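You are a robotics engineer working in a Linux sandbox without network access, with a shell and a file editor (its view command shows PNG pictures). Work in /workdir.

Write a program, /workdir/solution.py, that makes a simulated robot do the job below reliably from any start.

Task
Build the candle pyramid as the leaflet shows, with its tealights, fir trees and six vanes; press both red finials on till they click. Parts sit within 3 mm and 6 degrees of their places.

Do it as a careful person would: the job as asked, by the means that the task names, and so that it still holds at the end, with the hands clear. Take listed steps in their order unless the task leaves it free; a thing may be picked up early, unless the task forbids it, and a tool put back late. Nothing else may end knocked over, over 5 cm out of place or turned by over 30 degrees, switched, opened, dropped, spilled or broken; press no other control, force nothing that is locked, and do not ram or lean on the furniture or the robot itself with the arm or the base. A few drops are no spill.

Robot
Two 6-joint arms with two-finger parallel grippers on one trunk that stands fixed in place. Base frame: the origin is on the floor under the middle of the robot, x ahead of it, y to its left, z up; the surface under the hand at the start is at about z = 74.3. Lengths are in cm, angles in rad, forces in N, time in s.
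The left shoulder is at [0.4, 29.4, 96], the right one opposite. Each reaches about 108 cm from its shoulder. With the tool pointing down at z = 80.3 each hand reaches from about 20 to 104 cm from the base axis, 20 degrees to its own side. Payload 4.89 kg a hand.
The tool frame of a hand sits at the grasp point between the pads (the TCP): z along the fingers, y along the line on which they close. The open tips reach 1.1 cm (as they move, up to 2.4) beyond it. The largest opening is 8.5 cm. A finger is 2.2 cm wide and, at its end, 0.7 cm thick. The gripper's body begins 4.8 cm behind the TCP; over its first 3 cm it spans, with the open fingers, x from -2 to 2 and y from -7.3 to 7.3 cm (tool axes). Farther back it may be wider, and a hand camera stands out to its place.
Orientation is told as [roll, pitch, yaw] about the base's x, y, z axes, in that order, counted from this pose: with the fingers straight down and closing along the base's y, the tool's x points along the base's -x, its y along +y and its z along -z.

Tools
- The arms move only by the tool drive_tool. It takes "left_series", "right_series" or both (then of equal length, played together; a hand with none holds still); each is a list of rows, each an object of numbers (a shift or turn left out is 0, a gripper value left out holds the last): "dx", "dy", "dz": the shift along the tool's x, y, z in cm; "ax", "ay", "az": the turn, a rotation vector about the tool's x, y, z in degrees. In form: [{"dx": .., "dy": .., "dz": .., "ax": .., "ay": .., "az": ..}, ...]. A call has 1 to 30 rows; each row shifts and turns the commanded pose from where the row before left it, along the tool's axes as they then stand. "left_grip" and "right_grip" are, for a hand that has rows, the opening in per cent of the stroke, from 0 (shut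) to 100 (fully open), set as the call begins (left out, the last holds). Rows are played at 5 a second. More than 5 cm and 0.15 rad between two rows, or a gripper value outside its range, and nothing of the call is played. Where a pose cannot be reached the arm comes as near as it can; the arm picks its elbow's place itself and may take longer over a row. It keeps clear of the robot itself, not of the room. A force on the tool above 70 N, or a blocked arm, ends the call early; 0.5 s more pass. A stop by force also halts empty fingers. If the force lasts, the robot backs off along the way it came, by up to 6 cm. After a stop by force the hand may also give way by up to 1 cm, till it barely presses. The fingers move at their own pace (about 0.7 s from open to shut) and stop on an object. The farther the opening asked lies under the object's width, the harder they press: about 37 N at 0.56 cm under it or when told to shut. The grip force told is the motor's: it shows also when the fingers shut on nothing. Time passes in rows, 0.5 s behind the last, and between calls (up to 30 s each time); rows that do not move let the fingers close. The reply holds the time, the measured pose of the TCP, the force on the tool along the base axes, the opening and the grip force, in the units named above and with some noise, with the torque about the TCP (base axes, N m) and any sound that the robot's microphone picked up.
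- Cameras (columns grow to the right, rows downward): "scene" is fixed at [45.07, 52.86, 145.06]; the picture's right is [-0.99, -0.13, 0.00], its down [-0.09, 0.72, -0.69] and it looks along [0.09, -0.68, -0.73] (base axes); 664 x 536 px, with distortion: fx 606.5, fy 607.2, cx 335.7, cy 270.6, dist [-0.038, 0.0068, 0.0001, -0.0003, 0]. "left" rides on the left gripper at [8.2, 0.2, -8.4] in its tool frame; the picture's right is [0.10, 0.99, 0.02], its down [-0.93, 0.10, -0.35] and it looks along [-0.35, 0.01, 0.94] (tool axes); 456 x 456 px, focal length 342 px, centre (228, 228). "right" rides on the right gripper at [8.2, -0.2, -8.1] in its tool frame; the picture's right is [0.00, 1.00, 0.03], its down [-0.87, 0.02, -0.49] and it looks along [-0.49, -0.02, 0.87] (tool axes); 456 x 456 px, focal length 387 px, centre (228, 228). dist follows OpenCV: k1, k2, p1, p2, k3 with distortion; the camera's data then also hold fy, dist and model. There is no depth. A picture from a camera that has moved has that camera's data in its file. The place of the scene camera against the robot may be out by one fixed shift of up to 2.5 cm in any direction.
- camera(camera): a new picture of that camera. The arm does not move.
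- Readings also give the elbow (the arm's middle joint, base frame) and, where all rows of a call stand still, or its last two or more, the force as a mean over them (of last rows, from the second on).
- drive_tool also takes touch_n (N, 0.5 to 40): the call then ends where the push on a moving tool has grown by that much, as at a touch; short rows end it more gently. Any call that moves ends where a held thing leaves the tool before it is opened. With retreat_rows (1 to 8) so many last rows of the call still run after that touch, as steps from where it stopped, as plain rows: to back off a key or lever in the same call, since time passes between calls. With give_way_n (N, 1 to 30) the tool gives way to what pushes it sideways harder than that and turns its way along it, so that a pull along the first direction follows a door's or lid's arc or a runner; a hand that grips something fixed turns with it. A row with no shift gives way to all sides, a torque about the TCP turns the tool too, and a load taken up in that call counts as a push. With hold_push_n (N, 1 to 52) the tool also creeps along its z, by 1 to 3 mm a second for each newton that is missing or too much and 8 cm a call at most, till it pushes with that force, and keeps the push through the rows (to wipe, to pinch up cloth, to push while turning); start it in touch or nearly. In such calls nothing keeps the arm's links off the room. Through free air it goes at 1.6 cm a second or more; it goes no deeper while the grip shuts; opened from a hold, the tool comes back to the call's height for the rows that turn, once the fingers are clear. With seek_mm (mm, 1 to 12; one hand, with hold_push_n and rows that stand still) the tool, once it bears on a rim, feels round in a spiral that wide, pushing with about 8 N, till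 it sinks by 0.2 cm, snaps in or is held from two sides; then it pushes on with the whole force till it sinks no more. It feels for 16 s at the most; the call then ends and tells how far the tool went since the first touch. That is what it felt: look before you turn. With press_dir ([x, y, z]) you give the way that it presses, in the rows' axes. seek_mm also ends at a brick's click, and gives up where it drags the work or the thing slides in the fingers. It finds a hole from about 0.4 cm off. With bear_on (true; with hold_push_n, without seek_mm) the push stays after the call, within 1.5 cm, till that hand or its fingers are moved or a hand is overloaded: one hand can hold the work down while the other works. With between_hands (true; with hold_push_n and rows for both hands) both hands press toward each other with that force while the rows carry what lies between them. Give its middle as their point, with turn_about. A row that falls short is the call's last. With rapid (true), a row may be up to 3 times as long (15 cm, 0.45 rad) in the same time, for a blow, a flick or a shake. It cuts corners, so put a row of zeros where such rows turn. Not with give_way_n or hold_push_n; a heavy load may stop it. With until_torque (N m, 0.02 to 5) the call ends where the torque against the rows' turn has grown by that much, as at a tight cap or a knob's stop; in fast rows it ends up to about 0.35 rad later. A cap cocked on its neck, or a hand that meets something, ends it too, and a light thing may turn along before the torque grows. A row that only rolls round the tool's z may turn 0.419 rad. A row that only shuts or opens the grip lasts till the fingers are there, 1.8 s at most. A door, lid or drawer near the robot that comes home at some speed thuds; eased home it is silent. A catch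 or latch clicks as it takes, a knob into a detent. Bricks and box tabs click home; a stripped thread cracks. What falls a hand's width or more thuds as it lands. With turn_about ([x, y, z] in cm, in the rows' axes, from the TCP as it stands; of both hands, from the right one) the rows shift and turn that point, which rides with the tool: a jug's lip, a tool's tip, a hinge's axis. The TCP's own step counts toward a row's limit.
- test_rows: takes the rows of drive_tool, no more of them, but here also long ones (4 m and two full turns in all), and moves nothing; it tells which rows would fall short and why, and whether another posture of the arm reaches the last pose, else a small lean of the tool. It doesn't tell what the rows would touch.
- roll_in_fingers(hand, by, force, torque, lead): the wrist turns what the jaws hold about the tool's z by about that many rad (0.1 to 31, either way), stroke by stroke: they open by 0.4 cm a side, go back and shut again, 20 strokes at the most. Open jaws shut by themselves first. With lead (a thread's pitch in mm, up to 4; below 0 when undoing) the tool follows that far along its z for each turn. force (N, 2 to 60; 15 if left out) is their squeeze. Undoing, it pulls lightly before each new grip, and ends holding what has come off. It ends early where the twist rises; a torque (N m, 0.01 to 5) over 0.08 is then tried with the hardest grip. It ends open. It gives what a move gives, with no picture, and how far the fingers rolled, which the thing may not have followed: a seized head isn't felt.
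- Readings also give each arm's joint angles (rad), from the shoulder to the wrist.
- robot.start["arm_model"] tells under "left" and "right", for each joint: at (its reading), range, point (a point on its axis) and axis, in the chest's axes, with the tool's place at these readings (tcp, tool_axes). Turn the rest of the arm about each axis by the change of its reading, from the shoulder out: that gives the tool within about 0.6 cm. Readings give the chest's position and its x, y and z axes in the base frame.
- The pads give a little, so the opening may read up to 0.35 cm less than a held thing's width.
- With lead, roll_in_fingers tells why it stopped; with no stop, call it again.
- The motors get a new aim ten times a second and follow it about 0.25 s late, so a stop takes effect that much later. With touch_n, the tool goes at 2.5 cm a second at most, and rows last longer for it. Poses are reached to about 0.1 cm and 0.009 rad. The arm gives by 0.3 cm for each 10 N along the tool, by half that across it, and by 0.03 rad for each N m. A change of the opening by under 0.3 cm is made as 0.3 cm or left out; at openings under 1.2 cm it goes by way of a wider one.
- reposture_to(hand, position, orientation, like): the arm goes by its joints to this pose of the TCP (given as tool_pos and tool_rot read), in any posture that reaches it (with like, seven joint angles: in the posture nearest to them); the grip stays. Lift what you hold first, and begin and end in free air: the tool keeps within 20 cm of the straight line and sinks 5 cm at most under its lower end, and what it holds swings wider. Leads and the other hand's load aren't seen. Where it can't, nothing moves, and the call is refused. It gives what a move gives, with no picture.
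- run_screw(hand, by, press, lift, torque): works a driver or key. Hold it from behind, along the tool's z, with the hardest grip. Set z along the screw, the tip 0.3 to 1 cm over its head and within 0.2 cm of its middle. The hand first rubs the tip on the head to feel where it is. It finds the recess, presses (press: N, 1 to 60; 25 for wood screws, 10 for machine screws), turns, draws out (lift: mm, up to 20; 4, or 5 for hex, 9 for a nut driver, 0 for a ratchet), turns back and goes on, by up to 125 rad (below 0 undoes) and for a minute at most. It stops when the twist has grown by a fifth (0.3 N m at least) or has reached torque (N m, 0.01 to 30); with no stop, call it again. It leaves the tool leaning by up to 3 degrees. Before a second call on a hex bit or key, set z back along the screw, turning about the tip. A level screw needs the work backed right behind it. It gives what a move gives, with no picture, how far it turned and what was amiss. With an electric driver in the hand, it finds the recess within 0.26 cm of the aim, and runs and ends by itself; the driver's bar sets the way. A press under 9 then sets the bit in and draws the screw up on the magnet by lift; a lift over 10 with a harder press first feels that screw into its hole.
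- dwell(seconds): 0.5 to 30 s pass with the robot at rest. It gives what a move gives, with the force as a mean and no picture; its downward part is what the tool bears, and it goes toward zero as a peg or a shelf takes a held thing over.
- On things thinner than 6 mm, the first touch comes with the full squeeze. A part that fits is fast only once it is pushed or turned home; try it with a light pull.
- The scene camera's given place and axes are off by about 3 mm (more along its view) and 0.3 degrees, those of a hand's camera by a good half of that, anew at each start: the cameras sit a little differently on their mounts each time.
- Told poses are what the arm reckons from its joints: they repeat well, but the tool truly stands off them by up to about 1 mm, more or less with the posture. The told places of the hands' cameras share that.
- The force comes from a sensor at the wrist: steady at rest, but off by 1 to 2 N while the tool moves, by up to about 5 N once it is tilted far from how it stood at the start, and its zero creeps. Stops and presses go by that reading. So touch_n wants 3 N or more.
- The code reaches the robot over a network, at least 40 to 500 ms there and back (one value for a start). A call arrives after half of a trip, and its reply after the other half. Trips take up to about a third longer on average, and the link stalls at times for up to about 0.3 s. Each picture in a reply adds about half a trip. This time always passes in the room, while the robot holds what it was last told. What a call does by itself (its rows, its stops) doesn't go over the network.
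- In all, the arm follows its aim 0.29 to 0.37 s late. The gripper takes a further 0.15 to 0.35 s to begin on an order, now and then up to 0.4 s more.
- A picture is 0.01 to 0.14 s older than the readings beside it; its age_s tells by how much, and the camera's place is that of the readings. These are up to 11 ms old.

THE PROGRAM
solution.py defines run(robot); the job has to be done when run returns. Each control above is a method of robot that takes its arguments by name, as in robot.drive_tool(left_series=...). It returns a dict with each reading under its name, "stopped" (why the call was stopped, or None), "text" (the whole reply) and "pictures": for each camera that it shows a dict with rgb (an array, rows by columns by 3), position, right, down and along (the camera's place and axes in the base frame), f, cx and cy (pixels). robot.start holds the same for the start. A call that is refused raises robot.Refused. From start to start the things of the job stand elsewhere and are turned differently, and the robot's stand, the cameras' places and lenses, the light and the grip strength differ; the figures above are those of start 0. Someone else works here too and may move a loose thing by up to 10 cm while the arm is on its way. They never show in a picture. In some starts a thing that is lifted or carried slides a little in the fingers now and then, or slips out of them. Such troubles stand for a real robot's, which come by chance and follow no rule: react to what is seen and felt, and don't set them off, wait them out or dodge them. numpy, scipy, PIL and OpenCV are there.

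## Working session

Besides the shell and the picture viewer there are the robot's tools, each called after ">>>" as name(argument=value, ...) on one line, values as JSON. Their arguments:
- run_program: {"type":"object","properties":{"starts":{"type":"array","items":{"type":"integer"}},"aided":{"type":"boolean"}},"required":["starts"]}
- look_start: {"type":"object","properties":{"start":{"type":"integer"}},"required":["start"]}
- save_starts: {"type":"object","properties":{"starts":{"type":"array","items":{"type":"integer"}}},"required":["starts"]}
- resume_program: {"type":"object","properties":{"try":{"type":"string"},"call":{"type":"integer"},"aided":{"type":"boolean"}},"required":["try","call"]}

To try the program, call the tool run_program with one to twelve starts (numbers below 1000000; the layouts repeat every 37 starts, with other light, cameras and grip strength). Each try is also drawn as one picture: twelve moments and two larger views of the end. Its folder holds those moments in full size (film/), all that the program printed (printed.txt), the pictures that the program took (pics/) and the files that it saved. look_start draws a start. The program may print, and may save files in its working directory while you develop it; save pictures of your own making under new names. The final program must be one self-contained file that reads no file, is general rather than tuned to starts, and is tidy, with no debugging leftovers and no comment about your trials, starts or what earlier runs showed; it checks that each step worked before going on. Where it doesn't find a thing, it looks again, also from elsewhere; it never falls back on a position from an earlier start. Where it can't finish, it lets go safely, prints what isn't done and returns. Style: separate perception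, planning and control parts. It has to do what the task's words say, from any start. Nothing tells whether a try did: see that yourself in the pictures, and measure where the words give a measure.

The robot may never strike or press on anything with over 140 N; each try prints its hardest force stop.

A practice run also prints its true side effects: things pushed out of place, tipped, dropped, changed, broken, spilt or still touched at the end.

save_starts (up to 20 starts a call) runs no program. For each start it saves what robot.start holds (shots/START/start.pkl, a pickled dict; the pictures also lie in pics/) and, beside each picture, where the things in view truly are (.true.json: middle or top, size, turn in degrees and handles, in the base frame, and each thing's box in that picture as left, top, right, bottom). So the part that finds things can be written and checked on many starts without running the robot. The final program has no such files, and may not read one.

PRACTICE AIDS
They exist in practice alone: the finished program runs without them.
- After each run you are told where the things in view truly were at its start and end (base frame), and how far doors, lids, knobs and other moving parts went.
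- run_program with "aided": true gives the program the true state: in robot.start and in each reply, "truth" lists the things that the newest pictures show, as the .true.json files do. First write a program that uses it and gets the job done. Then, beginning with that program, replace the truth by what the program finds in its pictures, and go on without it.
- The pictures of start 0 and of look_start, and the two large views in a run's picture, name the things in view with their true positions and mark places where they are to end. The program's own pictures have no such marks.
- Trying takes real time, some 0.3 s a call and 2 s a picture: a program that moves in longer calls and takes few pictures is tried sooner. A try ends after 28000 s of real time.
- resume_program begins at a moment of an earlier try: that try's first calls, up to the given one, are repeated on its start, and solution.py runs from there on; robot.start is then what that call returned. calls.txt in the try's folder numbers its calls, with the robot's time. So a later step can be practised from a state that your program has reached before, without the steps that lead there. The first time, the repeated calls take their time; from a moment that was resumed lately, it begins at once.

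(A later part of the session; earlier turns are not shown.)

```bash
cd /workdir && wc src/*.py dev/*.py
```

```text
    14     68    482 src/00_head.py
   363   1738  13774 src/10_geometry.py
   168   1213   8864 src/20_models.py
   290   1580  13668 src/30_fit.py
    47    335   2558 src/35_calibrate.py
   266   1699  14327 src/40_find.py
    79    300   2690 src/45_scene.py
   131    886   6943 src/50_kinematics.py
   105    612   5245 src/55_routes.py
   226   1636  12072 src/60_grasps.py
    66    314   2895 src/70_control.py
    64    224   3784 dev/D.py
    17     57   1116 dev/camstat.py
    63    233   4066 dev/core0.py
     9     31    401 dev/dry.py
    13     66    762 dev/ed.py
    22     88   1331 dev/fake.py
    35    118   2668 dev/fit2.py
     7     25    550 dev/fitbase.py
    47    164   3481 dev/lay.py
    48    112   2428 dev/lib0.py
    14     48    710 dev/mont.py
    22     64   1389 dev/rect.py
    27     81   2981 dev/shapes0.py
    40    107   2446 dev/survey0.py
     7     25    428 dev/surveymont.py
     7     33    583 dev/t_cal.py
    27     91   1877 dev/t_col.py
    11     61    748 dev/t_find.py
    13    109    948 dev/t_hold.py
     8     38    524 dev/t_ov.py
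    21     87   1538 dev/t_plan.py
    14     80   1156 dev/t_shape.py
    17     54    843 dev/test1.py
  2308  12377 120276 total
```

```bash
cd /workdir && cat src/00_head.py src/10_geometry.py src/20_models.py
```

```text
"""Builds the candle pyramid: tealights, turntable, trees, posts, crossbar, finials, hub, vanes.

Sections: geometry, part models, perception, planning, control, and the job itself.
Lengths are in cm, angles in rad, poses are 4 x 4 matrices in the robot's base frame.
"""
import itertools
from dataclasses import dataclass, field
from functools import cached_property, lru_cache

import cv2
import numpy as np
from scipy import ndimage
from scipy.spatial.transform import Rotation


# ============================================================================ geometry

DEG = np.pi / 180
EX, EY, EZ = np.eye(3)


def unit(v):
    v = np.asarray(v, float)
    return v / np.maximum(norm(v), 1e-12)[..., None]


def norm(v):
    return np.sqrt(dot(v, v))


def dot(a, b):
    return np.einsum("...i,...i->...", a, b)


def cross(a, b):
    a, b = np.asarray(a), np.asarray(b)
    return a[..., [1, 2, 0]] * b[..., [2, 0, 1]] - a[..., [2, 0, 1]] * b[..., [1, 2, 0]]


def wrap(angle):
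    return (angle + np.pi) % (2 * np.pi) - np.pi


def angle_between(a, b):
    return np.arccos(np.clip(dot(unit(a), unit(b)), -1, 1))


def heading(angle):
    return np.stack([np.cos(angle), np.sin(angle), 0 * angle], -1)


def shift(*xyz):
    pose = np.eye(4)
    pose[:3, 3] = xyz if len(xyz) == 3 else xyz[0]
    return pose


def turn(vector):
    pose = np.eye(4)
    pose[:3, :3] = cv2.Rodrigues(np.asarray(vector, float))[0]
    return pose


def turn_vector(pose):
    return Rotation.from_matrix(pose[..., :3, :3]).as_rotvec()


def turn_onto(a, b):
    """The smallest rotation that takes direction a to direction b."""
    axis = cross(a, b)
    if norm(axis) < 1e-9:
        axis = cross(a, EX if abs(a[0]) < 0.9 else EY)
    return turn(unit(axis) * angle_between(a, b))


def about(point, rotation):
    return shift(point) @ rotation @ shift(-np.asarray(point))


def frame(origin, y, z):
    """The pose with the given z axis whose y axis is nearest to the given one."""
    z = unit(z)
    x = unit(cross(y, z))
    pose = shift(origin)
    pose[:3, :3] = np.array([x, cross(z, x), z]).T
    return pose


def inverse(pose):
    out = np.eye(4)
    out[:3, :3] = pose[:3, :3].T
    out[:3, 3] = -out[:3, :3] @ pose[:3, 3]
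    return out


def apply(pose, points):
    return np.asarray(points, float) @ pose[:3, :3].T + pose[:3, 3]


def local(pose, points):
    return (np.asarray(points, float) - pose[:3, 3]) @ pose[:3, :3]


def yaw_of(pose):
    return np.arctan2(pose[1, 0], pose[0, 0])


def tilt_of(pose):
    return angle_between(pose[:3, 2], EZ)


def upright(position, yaw=0.0):
    return shift(position) @ turn(EZ * yaw)


def along(a, b, spacing):
    """Evenly spread points between a and b, and the step from one to the next."""
    count = max(1, int(round(norm(b - a) / spacing + 0.013)))
    step = (b - a) / count
    return a + (np.arange(count)[:, None] + 0.5) * step, step


def round_angles(radius, spacing):
    count = max(12, int(2 * np.pi * radius / spacing))
    return (np.arange(count) + 0.5) * 2 * np.pi / count


def rectangle(half_x, half_y):
    return np.array([(half_x, -half_y), (half_x, half_y), (-half_x, half_y), (-half_x, -half_y)])


def mirrored(quarter):
    """A polygon from its corners in the first quadrant, listed anticlockwise."""
    q = np.array(quarter, float)
    return np.vstack([q, q[::-1] * [-1, 1], -q, q[::-1] * [1, -1]])


def edge_rows(points, steps, first, second, paint):
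    """Samples of an edge: place, step along it, the normals of its two faces, paint."""
    columns = np.broadcast_arrays(points, steps, first, second)
    return np.hstack(list(columns) + [np.full((len(points), 1), paint)])


class Lathe:
    """A solid of revolution. Its profile lists (radius, height) from the bottom up."""

    def __init__(self, profile, paint, at=(0.0, 0.0), solid=True):
        self.profile = np.array(profile, float)
        self.paint, self.solid = paint, solid
        self.origin = np.array([*at, 0.0])
        self.run = np.diff(self.profile, axis=0)
        self.normals = unit(self.run)[:, ::-1] * [1, -1]
        rising = self.run[:, 1] > 1e-6
        self.low, self.high = self.profile[:-1][rising], self.profile[1:][rising]
        self.slope = self.run[rising, 0] / self.run[rising, 1]

    def edges(self, spacing):
        rows = []
        for (r, z), before, after in zip(self.profile[1:-1], self.normals, self.normals[1:]):
            angles = round_angles(r, spacing)
            out = heading(angles)
            steps = heading(angles + np.pi / 2) * 2 * np.pi * r / len(angles)
            rows.append(edge_rows(self.origin + r * out + z * EZ, steps,
                                  before[0] * out + before[1] * EZ,
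                                  after[0] * out + after[1] * EZ, self.paint))
        return rows

    def flanks(self, spacing):
        """Samples of the profile: radius, height, step, normal, axis, paint."""
        rows = []
        for a, b, normal in zip(self.profile, self.profile[1:], self.normals):
            if self.solid and normal[0] > 0.1:
                points, step = along(a, b, spacing)
                rows += [[*p, *step, *normal, *self.origin[:2], self.paint] for p in points]
        return rows

    def skin(self, spacing):
        rows = []
        for a, b, normal in zip(self.profile, self.profile[1:], self.normals):
            for k, (r, z) in enumerate(along(a, b, spacing)[0]):
                count = max(4, int(2 * np.pi * r / spacing))
                out = heading((np.arange(count) + 0.5 * k) * 2 * np.pi / count)
                rows.append(np.c_[self.origin + r * out + z * EZ, normal[0] * out + normal[1] * EZ,
                                  np.full(count, self.paint)])
        return rows

    def hulls(self):
        """Convex clouds of points that together make up the solid."""
        ring = heading(np.arange(16) * np.pi / 8)
        return [self.origin + np.vstack([r * ring + z * EZ for r, z in pair]) for pair in zip(self.low, self.high)]

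    def blocks(self, points, eye, grow):
        """Which of the points the solid, grown by so much, hides from the eye."""
        p, d = (points - self.origin)[:, None], (eye - points)[:, None]
        dz = np.where(abs(d[..., 2]) < 1e-9, 1e-9, d[..., 2])
        ends = np.array([self.low[:, 1] - grow - p[..., 2], self.high[:, 1] + grow - p[..., 2]]) / dz
        t0, t1 = np.maximum(ends.min(0), 0), np.minimum(ends.max(0), 1)
        r0 = self.low[:, 0] + grow + self.slope * (p[..., 2] - self.low[:, 1])
        dr = self.slope * dz
        a = dot(d[..., :2], d[..., :2]) - dr * dr
        b = dot(p[..., :2], d[..., :2]) - r0 * dr
        c = dot(p[..., :2], p[..., :2]) - r0 * r0
        t = np.array([t0, t1, np.clip(-b / np.maximum(a, 1e-9), t0, t1)])
        return ((t0 < t1) & (((a * t + 2 * b) * t + c).min(0) < 0)).any(1)

    def distance(self, points):
        p = points - self.origin
        r, z = norm(p[:, :2])[:, None], p[:, 2:]
        dr, dz = r - self.profile[:-1, 0], z - self.profile[:-1, 1]
        t = np.clip((dr * self.run[:, 0] + dz * self.run[:, 1]) / dot(self.run, self.run), 0, 1)
        gap = np.sqrt(((dr - t * self.run[:, 0]) ** 2 + (dz - t * self.run[:, 1]) ** 2).min(1))
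        inside = ((z >= self.low[:, 1]) & (z <= self.high[:, 1])
                  & (r < self.low[:, 0] + self.slope * (z - self.low[:, 1]))).any(1)
        return np.where(inside, -gap, gap)


class Prism:
    """A convex polygon (anticlockwise) drawn out from height z0 to z1 in its own pose."""

    solid = True

    def __init__(self, polygon, z0, z1, paint, pose=np.eye(4)):
        self.paint = paint
        flat = np.c_[polygon, np.zeros(len(polygon))]
        self.up = pose[:3, 2]
        self.bottom, self.top = apply(pose, flat + z0 * EZ), apply(pose, flat + z1 * EZ)
        self.sides = unit(cross(np.roll(self.top, -1, 0) - self.top, self.up))
        self.planes = np.vstack([self.sides, self.up, -self.up])
        self.offsets = dot(self.planes, np.vstack([self.top, self.top[0], self.bottom[0]]))

    def edges(self, spacing):
        rows = []
        for i, side in enumerate(self.sides):
            j = (i + 1) % len(self.sides)
            for a, b, other in ((self.top[i], self.top[j], self.up),
                                (self.bottom[i], self.bottom[j], -self.up),
                                (self.bottom[i], self.top[i], self.sides[i - 1])):
                rows.append(edge_rows(*along(a, b, spacing), side, other, self.paint))
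        return rows

    def flanks(self, spacing):
        return []

    def skin(self, spacing):
        middle = self.top.mean(0)
        reach = int(norm(self.top - middle).max() / spacing) + 1
        grid = (np.mgrid[-reach:reach, -reach:reach].reshape(2, -1).T + 0.5) * spacing
        face = middle + grid @ np.array([self.sides[0], cross(self.up, self.sides[0])])
        face = face[(face @ self.sides.T - self.offsets[:-2]).max(1) < -0.1]
        faces = [(face, self.up), (face + self.bottom[0] - self.top[0], -self.up)]
        for i, side in enumerate(self.sides):
            row = along(self.bottom[i], self.bottom[(i + 1) % len(self.sides)], spacing)[0]
            lifts = along(np.zeros(3), self.top[0] - self.bottom[0], spacing)[0]
            faces.append(((row[:, None] + lifts).reshape(-1, 3), side))
        return [np.c_[p, np.tile([*n, self.paint], (len(p), 1))] for p, n in faces]

    def hulls(self):
        return [np.vstack([self.bottom, self.top])]

    def blocks(self, points, eye, grow):
        height = points @ self.planes.T - self.offsets - grow
        rate = (eye - points) @ self.planes.T
        rate = np.where(abs(rate) < 1e-9, 1e-9, rate)
        t = -height / rate
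        return (np.maximum(np.where(rate < 0, t, 0).max(1), 0)
                < np.minimum(np.where(rate > 0, t, 1).min(1), 1))

    def distance(self, points):
        height = points @ self.planes.T - self.offsets
        side, end = height[:, :-2].max(1), height[:, -2:].max(1)
        return np.where((side > 0) & (end > 0), np.hypot(side, end), np.maximum(side, end))


def round_hole(centre, radius, facing=1.0):
    """The rim of a round hole in a face that looks up (facing 1) or down (-1)."""
    angles = round_angles(radius, 0.12)
    return edge_rows(centre + radius * heading(angles),
                     heading(angles + np.pi / 2) * 2 * np.pi * radius / len(angles),
                     facing * EZ, -heading(angles), HOLE)


def slot(pose, half_x, half_y):
    """The rim of a rectangular hole in the face z = 0 of a pose."""
    corners = apply(pose, np.c_[rectangle(half_x, half_y), np.zeros(4)])
    return np.vstack([edge_rows(*along(a, b, 0.15), pose[:3, 2], unit(cross(pose[:3, 2], b - a)), HOLE)
                      for a, b in zip(corners, np.roll(corners, -1, 0))])


@dataclass
class Outline:
    """Edge samples that an eye sees. rank: 0 crease, 1 rim before the thing itself, 2 silhouette."""
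    points: np.ndarray
    steps: np.ndarray
    outward: np.ndarray
    paint: np.ndarray
    rank: np.ndarray

    def __getitem__(self, keep):
        return Outline(*(column[keep] for column in vars(self).values()))


class Shape:
    """A rigid thing made of solids, with the rims of its holes."""

    def __init__(self, solids, holes=(), spacing=0.2):
        self.pieces, self.holes, self.spacing = solids, list(holes), spacing
        self.solids = [s for s in solids if s.solid]

    @cached_property
    def edges(self):
        return np.vstack([e for s in self.pieces for e in s.edges(self.spacing)] + self.holes)

    @cached_property
    def flanks(self):
        return np.array([f for s in self.pieces for f in s.flanks(self.spacing)]).reshape(-1, 9)

    @cached_property
    def skin(self):
        """Samples of the outer surface: place, normal, paint."""
        rows = np.vstack([r for s in self.solids for r in s.skin(2.5 * self.spacing)])
        return rows[self.distance(rows[:, :3] + 0.02 * rows[:, 3:6]) > 0]

    @cached_property
    def hulls(self):
        return [hull for solid in self.solids for hull in solid.hulls()]

    @cached_property
    def bounds(self):
        points = np.vstack([self.edges[:, :3], self.skin[:, :3]])
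        return points.min(0), points.max(0)

    @cached_property
    def middle(self):
        return np.mean(self.bounds, 0)

    @cached_property
    def radius(self):
        return norm(self.skin[:, :3] - self.middle).max() + self.spacing

    def distance(self, points):
        return np.min([s.distance(points) for s in self.solids], 0)

    def blocks(self, points, eye, grow=-0.015):
        hidden = np.zeros(len(points), bool)
        for solid in self.solids:
            hidden |= solid.blocks(points, eye, grow)
        return hidden

    def outline(self, eye):
        e = self.edges
        to_eye = unit(eye - e[:, :3])
        facing = np.sort([dot(to_eye, e[:, 6:9]), dot(to_eye, e[:, 9:12])], 0)
        rim = (facing[1] > 0) & (facing[0] <= 0)
        keep = rim | (facing[0] > 0.2) & (dot(e[:, 6:9], e[:, 9:12]) < 0.5)
        keep |= (e[:, 12] == HOLE) & (facing[1] > 0)
        e = e[keep]
        sharp = (e[:, :3], e[:, 3:6], e[:, 6:9] + e[:, 9:12], e[:, 12].astype(int), rim[keep])
        seen = Outline(*map(np.concatenate, zip(sharp, *self.limbs(eye))))
        seen = seen[~self.blocks(seen.points, eye)]
        aside = unit(cross(seen.steps, seen.points - eye))
        past = seen.points + 0.06 * aside * np.sign(dot(aside, seen.outward))[:, None]
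        seen.rank = seen.rank * (2 - self.blocks(past + 30 * unit(past - eye), eye))
        return seen

    def limbs(self, eye):
        """Where the round surfaces turn away from the eye, on either side."""
        f = self.flanks
        off = eye[:2] - f[:, 6:8]
        cosine = (f[:, 0] - f[:, 5] * (eye[2] - f[:, 1]) / f[:, 4]) / np.maximum(norm(off), 1e-9)
        keep = abs(cosine) < 0.98
        f, off = f[keep], off[keep]
        for sign in (1, -1):
            out = heading(np.arctan2(off[:, 1], off[:, 0]) + sign * np.arccos(cosine[keep]))
            points, steps, normals = (f[:, [k]] * out + f[:, [k + 1]] * EZ for k in (0, 2, 4))
            points[:, :2] += f[:, 6:8]
            yield points, steps, normals, f[:, 8].astype(int), np.ones(len(f), bool)


# ============================================================================ part models
# Every part has its z axis upward as it stands in the pyramid. The whole kit shares one
# scale, which is measured on the base plate.

WOOD, BROWN, RED, GREEN, FELT, TABLE, BRASS, STEEL, HOLE, BLACK = range(10)

POST_X = 9.625
RING_CENTRES = [(a * 5.985, b * 4.925) for b in (1, -1) for a in (-1, 1)]
BEARING_TOP = 0.27
DISC_FOOT, DISC_TOP, SPINDLE_TOP = 1.6, 2.57, 20.19
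TREE_HOLES = [2.72 * heading((120 * k - 90) * DEG) + DISC_TOP * EZ for k in range(3)]
TREE_PEG = 0.85
POST_PEG, POST_SHOULDER, POST_TOP = 1.3, 13.32, 15.52
BAR_HEIGHT = 1.16
HUB_DISC, HUB_BORE = 1.31, 3.0
SLOTS = [turn(EZ * 60 * k * DEG) @ shift(2.618, 0, HUB_DISC) for k in range(6)]
TENON, BLOCK_TOP = 1.27, 1.66
BLADE = shift(0, 0, 0.943) @ turn(EX * 27.7 * DEG)
FINIAL_TOP = 2.96
MAT, MAT_Z, TABLE_Z = (-39.45, 39.45, -24.0, 10.5), -1.9, -2.8


def base_shape():
    plate = [Prism(mirrored([(11.778, 5.99), (9.863, 7.906)]), -1.41, 0, BROWN),
             Prism(mirrored([(12.13, 6.17), (10.04, 8.26)]), MAT_Z, -1.41, BROWN),
             Lathe([(1.03, 0), (1.03, BEARING_TOP), (0, BEARING_TOP)], BRASS)]
    rings = [Lathe([(2.263, 0), (2.263, 0.51), (1.96, 0.51), (1.96, 0)], BRASS, centre, solid=False)
             for centre in RING_CENTRES]
    return Shape(plate + rings, [round_hole(side * POST_X * EX, 0.53) for side in (1, -1)], 0.4)


def tealight_shape():
    return Shape([Lathe([(0, 0), (1.83, 0), (1.83, 1.4)], STEEL),
                  Lathe([(1.79, 1.4), (1.79, 1.47), (0, 1.47)], RED)])


def turntable_shape():
    return Shape([Lathe([(0, 0), (0.2, 0), (0.285, 0.12), (0.285, DISC_FOOT)], STEEL),
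                  Lathe([(0, DISC_FOOT), (4.16, DISC_FOOT), (4.16, DISC_TOP), (0.666, DISC_TOP),
                         (0.666, 9.35), (0.45, 9.55), (0, 9.55)], WOOD),
                  Lathe([(0.285, 9.55), (0.285, 19.98), (0.12, SPINDLE_TOP), (0, SPINDLE_TOP)], STEEL)],
                 [round_hole(hole, 0.33) for hole in TREE_HOLES])


def tree_shape():
    return Shape([Lathe([(0, 0), (0.21, 0), (0.283, 0.07), (0.283, TREE_PEG)], WOOD),
                  Lathe([(0, TREE_PEG), (0.665, TREE_PEG), (0.665, 1.62)], BROWN),
                  Lathe([(0, 1.62), (1.147, 1.62), (1.147, 2.5), (0.61, 3.36), (0.968, 3.36), (0.968, 3.62),
                         (0.45, 4.57), (0.69, 4.57), (0.69, 4.85), (0, 6.24)], GREEN)], spacing=0.15)


def post_shape():
    return Shape([Lathe([(0, 0), (0.4, 0), (0.48, 0.08), (0.48, POST_PEG), (0.958, POST_PEG), (0.958, 2.68),
                         (0.7, 2.96), (0.9, 3.51), (0.67, 4.01), (0.862, 4.71), (0.862, 10.2), (0.68, 10.9),
                         (0.9, 11.4), (0.68, 11.87), (0.958, 12.12), (0.958, POST_SHOULDER),
                         (0.383, POST_SHOULDER), (0.383, 15.42), (0.28, POST_TOP), (0, POST_TOP)], WOOD)])


def crossbar_shape():
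    corner = [10.28, 0.54] + 0.695 * heading(np.array([0, 30, 60, 90]) * DEG)[:, :2]
    holes = [round_hole(np.array([x, 0, z]), 0.44, facing)
             for x in (-POST_X, 0, POST_X) for z, facing in ((BAR_HEIGHT, 1), (0, -1))]
    return Shape([Prism(mirrored(corner), 0, BAR_HEIGHT, BROWN)], holes, 0.3)


def finial_shape():
    return Shape([Lathe([(0, 0), (0.92, 0), (0.92, 1.09), (0.55, 1.38), (0.81, 1.73), (0.81, 2.03),
                         (0.56, 2.38), (0, FINIAL_TOP)], RED)], [round_hole(np.zeros(3), 0.42, -1)], 0.15)


def hub_shape():
    underside = shift(0, 0, -HUB_DISC) @ turn(EX * np.pi)
    holes = [slot(pose @ face, 0.523, 0.296) for pose in SLOTS for face in (np.eye(4), underside)]
    return Shape([Lathe([(0, 0), (3.555, 0), (3.555, HUB_DISC), (0.844, HUB_DISC), (0.844, 3.54),
                         (0.51, 3.96), (0, 3.96)], BROWN)], holes + [round_hole(np.zeros(3), 0.38, -1)])


def vane_shape():
    half = np.array([(7.298, 0.327), (7.1, 0.9), (6.621, 1.667), (6.36, 1.923), (5.95, 2.02), (0.45, 0.69)])
    return Shape([Prism(rectangle(0.733, 0.548), 0, BLOCK_TOP, RED),
                  Prism(rectangle(0.458, 0.222), -TENON, 0, WOOD),
                  Prism(np.vstack([half, half[::-1] * [1, -1]]), -0.12, 0.12, WOOD, BLADE)], spacing=0.15)


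BASE = base_shape()
SHAPES = {"tealight": tealight_shape(), "turntable": turntable_shape(), "tree": tree_shape(),
          "post": post_shape(), "crossbar": crossbar_shape(), "finial": finial_shape(),
          "hub": hub_shape(), "vane": vane_shape()}
KINDS = {shape: kind for kind, shape in SHAPES.items()}
COUNTS = {"tealight": 4, "turntable": 1, "tree": 3, "post": 2, "crossbar": 1, "finial": 2, "hub": 1, "vane": 6}

# In the leaflet's order: what carries each kind, its places there, and how far it slides in.
JOINTS = {"tealight": ("base", [shift(x, y, 0) for x, y in RING_CENTRES], 0.51),
          "turntable": ("base", [shift(0, 0, BEARING_TOP - DISC_FOOT)], DISC_FOOT),
          "tree": ("turntable", [shift(hole - TREE_PEG * EZ) for hole in TREE_HOLES], TREE_PEG),
          "post": ("base", [shift(side * POST_X, 0, -POST_PEG) for side in (1, -1)], POST_PEG),
          "crossbar": ("base", [shift(0, 0, POST_SHOULDER - POST_PEG)], POST_TOP - POST_SHOULDER),
          "finial": ("post", [shift(0, 0, POST_SHOULDER + BAR_HEIGHT)], POST_TOP - POST_SHOULDER - BAR_HEIGHT),
          "hub": ("turntable", [shift(0, 0, SPINDLE_TOP - HUB_BORE)], HUB_BORE),
          "vane": ("hub", SLOTS, TENON)}


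def box(x0, x1, y0, y1, z0, z1, paint=WOOD):
    return Prism(np.array([(x1, y0), (x1, y1), (x0, y1), (x0, y0)], float), z0, z1, paint)


def board_shapes():
    """The kit's board with its holders, in the frame of the base plate that is fixed to it."""
    holders = [(x, y, 1.16, 0.96, 1.37) for x in (16.89, 28.95) for y in (-3.75, -11.27, -18.8)]
    holders += [(x, -7.23, 1.06, 1.06, 0.91) for x in (-17.87, -23.65, -29.44)]
    holders += [(x, 3.88, 1.35, 1.35, 1.37) for x in (-29.44, -35.24)] + [(-20.75, 3.88, 1.5, 1.5, 1.55)]
    holders += [(x, -20.07, 0.48, 2.0, 0.74) for x in (-5.79, 5.79)]
    return ([Shape([box(*MAT, TABLE_Z, MAT_Z, FELT)], spacing=2.0)]
            + [Shape([box(x - a, x + a, y - b, y + b, MAT_Z, MAT_Z + h)]) for x, y, a, b, h in holders])


def keep_out_shapes():
    """Room left for the table, the leaflet's stand, the tray and the cloth, in the same frame."""
    leaflet = Prism(np.array([(22, TABLE_Z), (60, TABLE_Z), (60, 30), (33, 30)], float), -30, 30, WOOD,
                    frame(np.zeros(3), EZ, EX))
    return [Shape([solid], spacing=5.0) for solid in (
        box(-70, 70, -29.5, 60, TABLE_Z - 4, TABLE_Z), leaflet, box(32, 62, 17, 50, TABLE_Z, 0),
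        box(43, 62, 0, 15, TABLE_Z, 1.5))]


BOARD, KEEP_OUT = board_shapes(), keep_out_shapes()
TRUNK = Shape([box(-30, 16, -70, 70, 0, 81)], spacing=10.0)


def ground_height(x, y, inset=0.0):
    """The height of base plate, board or table at a place in the base plate's frame."""
    return np.select([np.max([abs(x) - 11.8, abs(y) - 7.9, 0.7 * (abs(x) + abs(y) - 17.8)], 0) < -inset,
                      np.max([abs(x) - MAT[1], MAT[2] - y, y - MAT[3]], 0) < -inset], [0, MAT_Z], TABLE_Z)


def tip_reach(opening):
    """How far the finger tips stand beyond the TCP; the linkage swings them out as they close."""
    return np.sqrt(5.715 ** 2 - (opening / 2 - 0.57) ** 2) - 3.28


@lru_cache(maxsize=None)
def finger_shape(opening):
    tip, gap = tip_reach(opening), opening / 2
    solids = []
    for half_x, y0, y1, z0, z1 in ((1.1, gap, gap + 0.7, tip - 3.75, tip),
                                   (0.8, gap + 0.7, gap + 1.4, tip - 4.5, tip - 0.6),
                                   (1.9, gap, gap + 3.3, tip - 7.5, tip - 4.0),
                                   (2.0, 0, 7.2, -10, -4.8), (4.0, 0, 4.2, -28, -8)):
        solids += [box(-half_x, half_x, y0, y1, z0, z1, BLACK), box(-half_x, half_x, -y1, -y0, z0, z1, BLACK)]
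    return Shape(solids, spacing=2.0)


@lru_cache(maxsize=None)
def hand_spheres(opening):
    """Spheres (x, y, z, radius) that fill the gripper and its camera, in the tool frame."""
    tip, gap = tip_reach(opening), opening / 2
    finger = [(x, gap + 0.35, tip - back, 0.35)
              for x in (-0.75, -0.25, 0.25, 0.75) for back in (0.35, 0.95, 1.7, 2.5, 3.4)]
    finger += [(0, gap + 0.75, tip - back, 0.72) for back in (1.25, 2.3, 3.4)]
    finger += [(x, gap + 0.8, tip - 4.7, 0.8) for x in (-1.1, 1.1)]
    knuckle, elbow = np.array([gap + 2.2, tip - 5.3]), np.array([5.3 + 0.23 * gap, -6.6 - 0.5 * gap])
    finger += [(x, *(knuckle + k * (elbow - knuckle)), 1.1) for x in (-0.6, 0.6) for k in (0, 0.35, 0.7, 1)]
    finger += [(0, 1.2, -6.7, 2.0), (0, 2.5, -8.5, 2.1)]
    body = [(0, 0, z, 4.2) for z in (-12, -15, -18, -21, -24, -27)]
    body += [(-5, 0, -9.4, 1.9), (-5, 0, -11.5, 1.9), (8.2, 0, -9.9, 2.3), (5.6, 0, -11.2, 1.5)]
    return np.vstack([finger, np.array(finger) * [1, -1, 1, 1], body])
```

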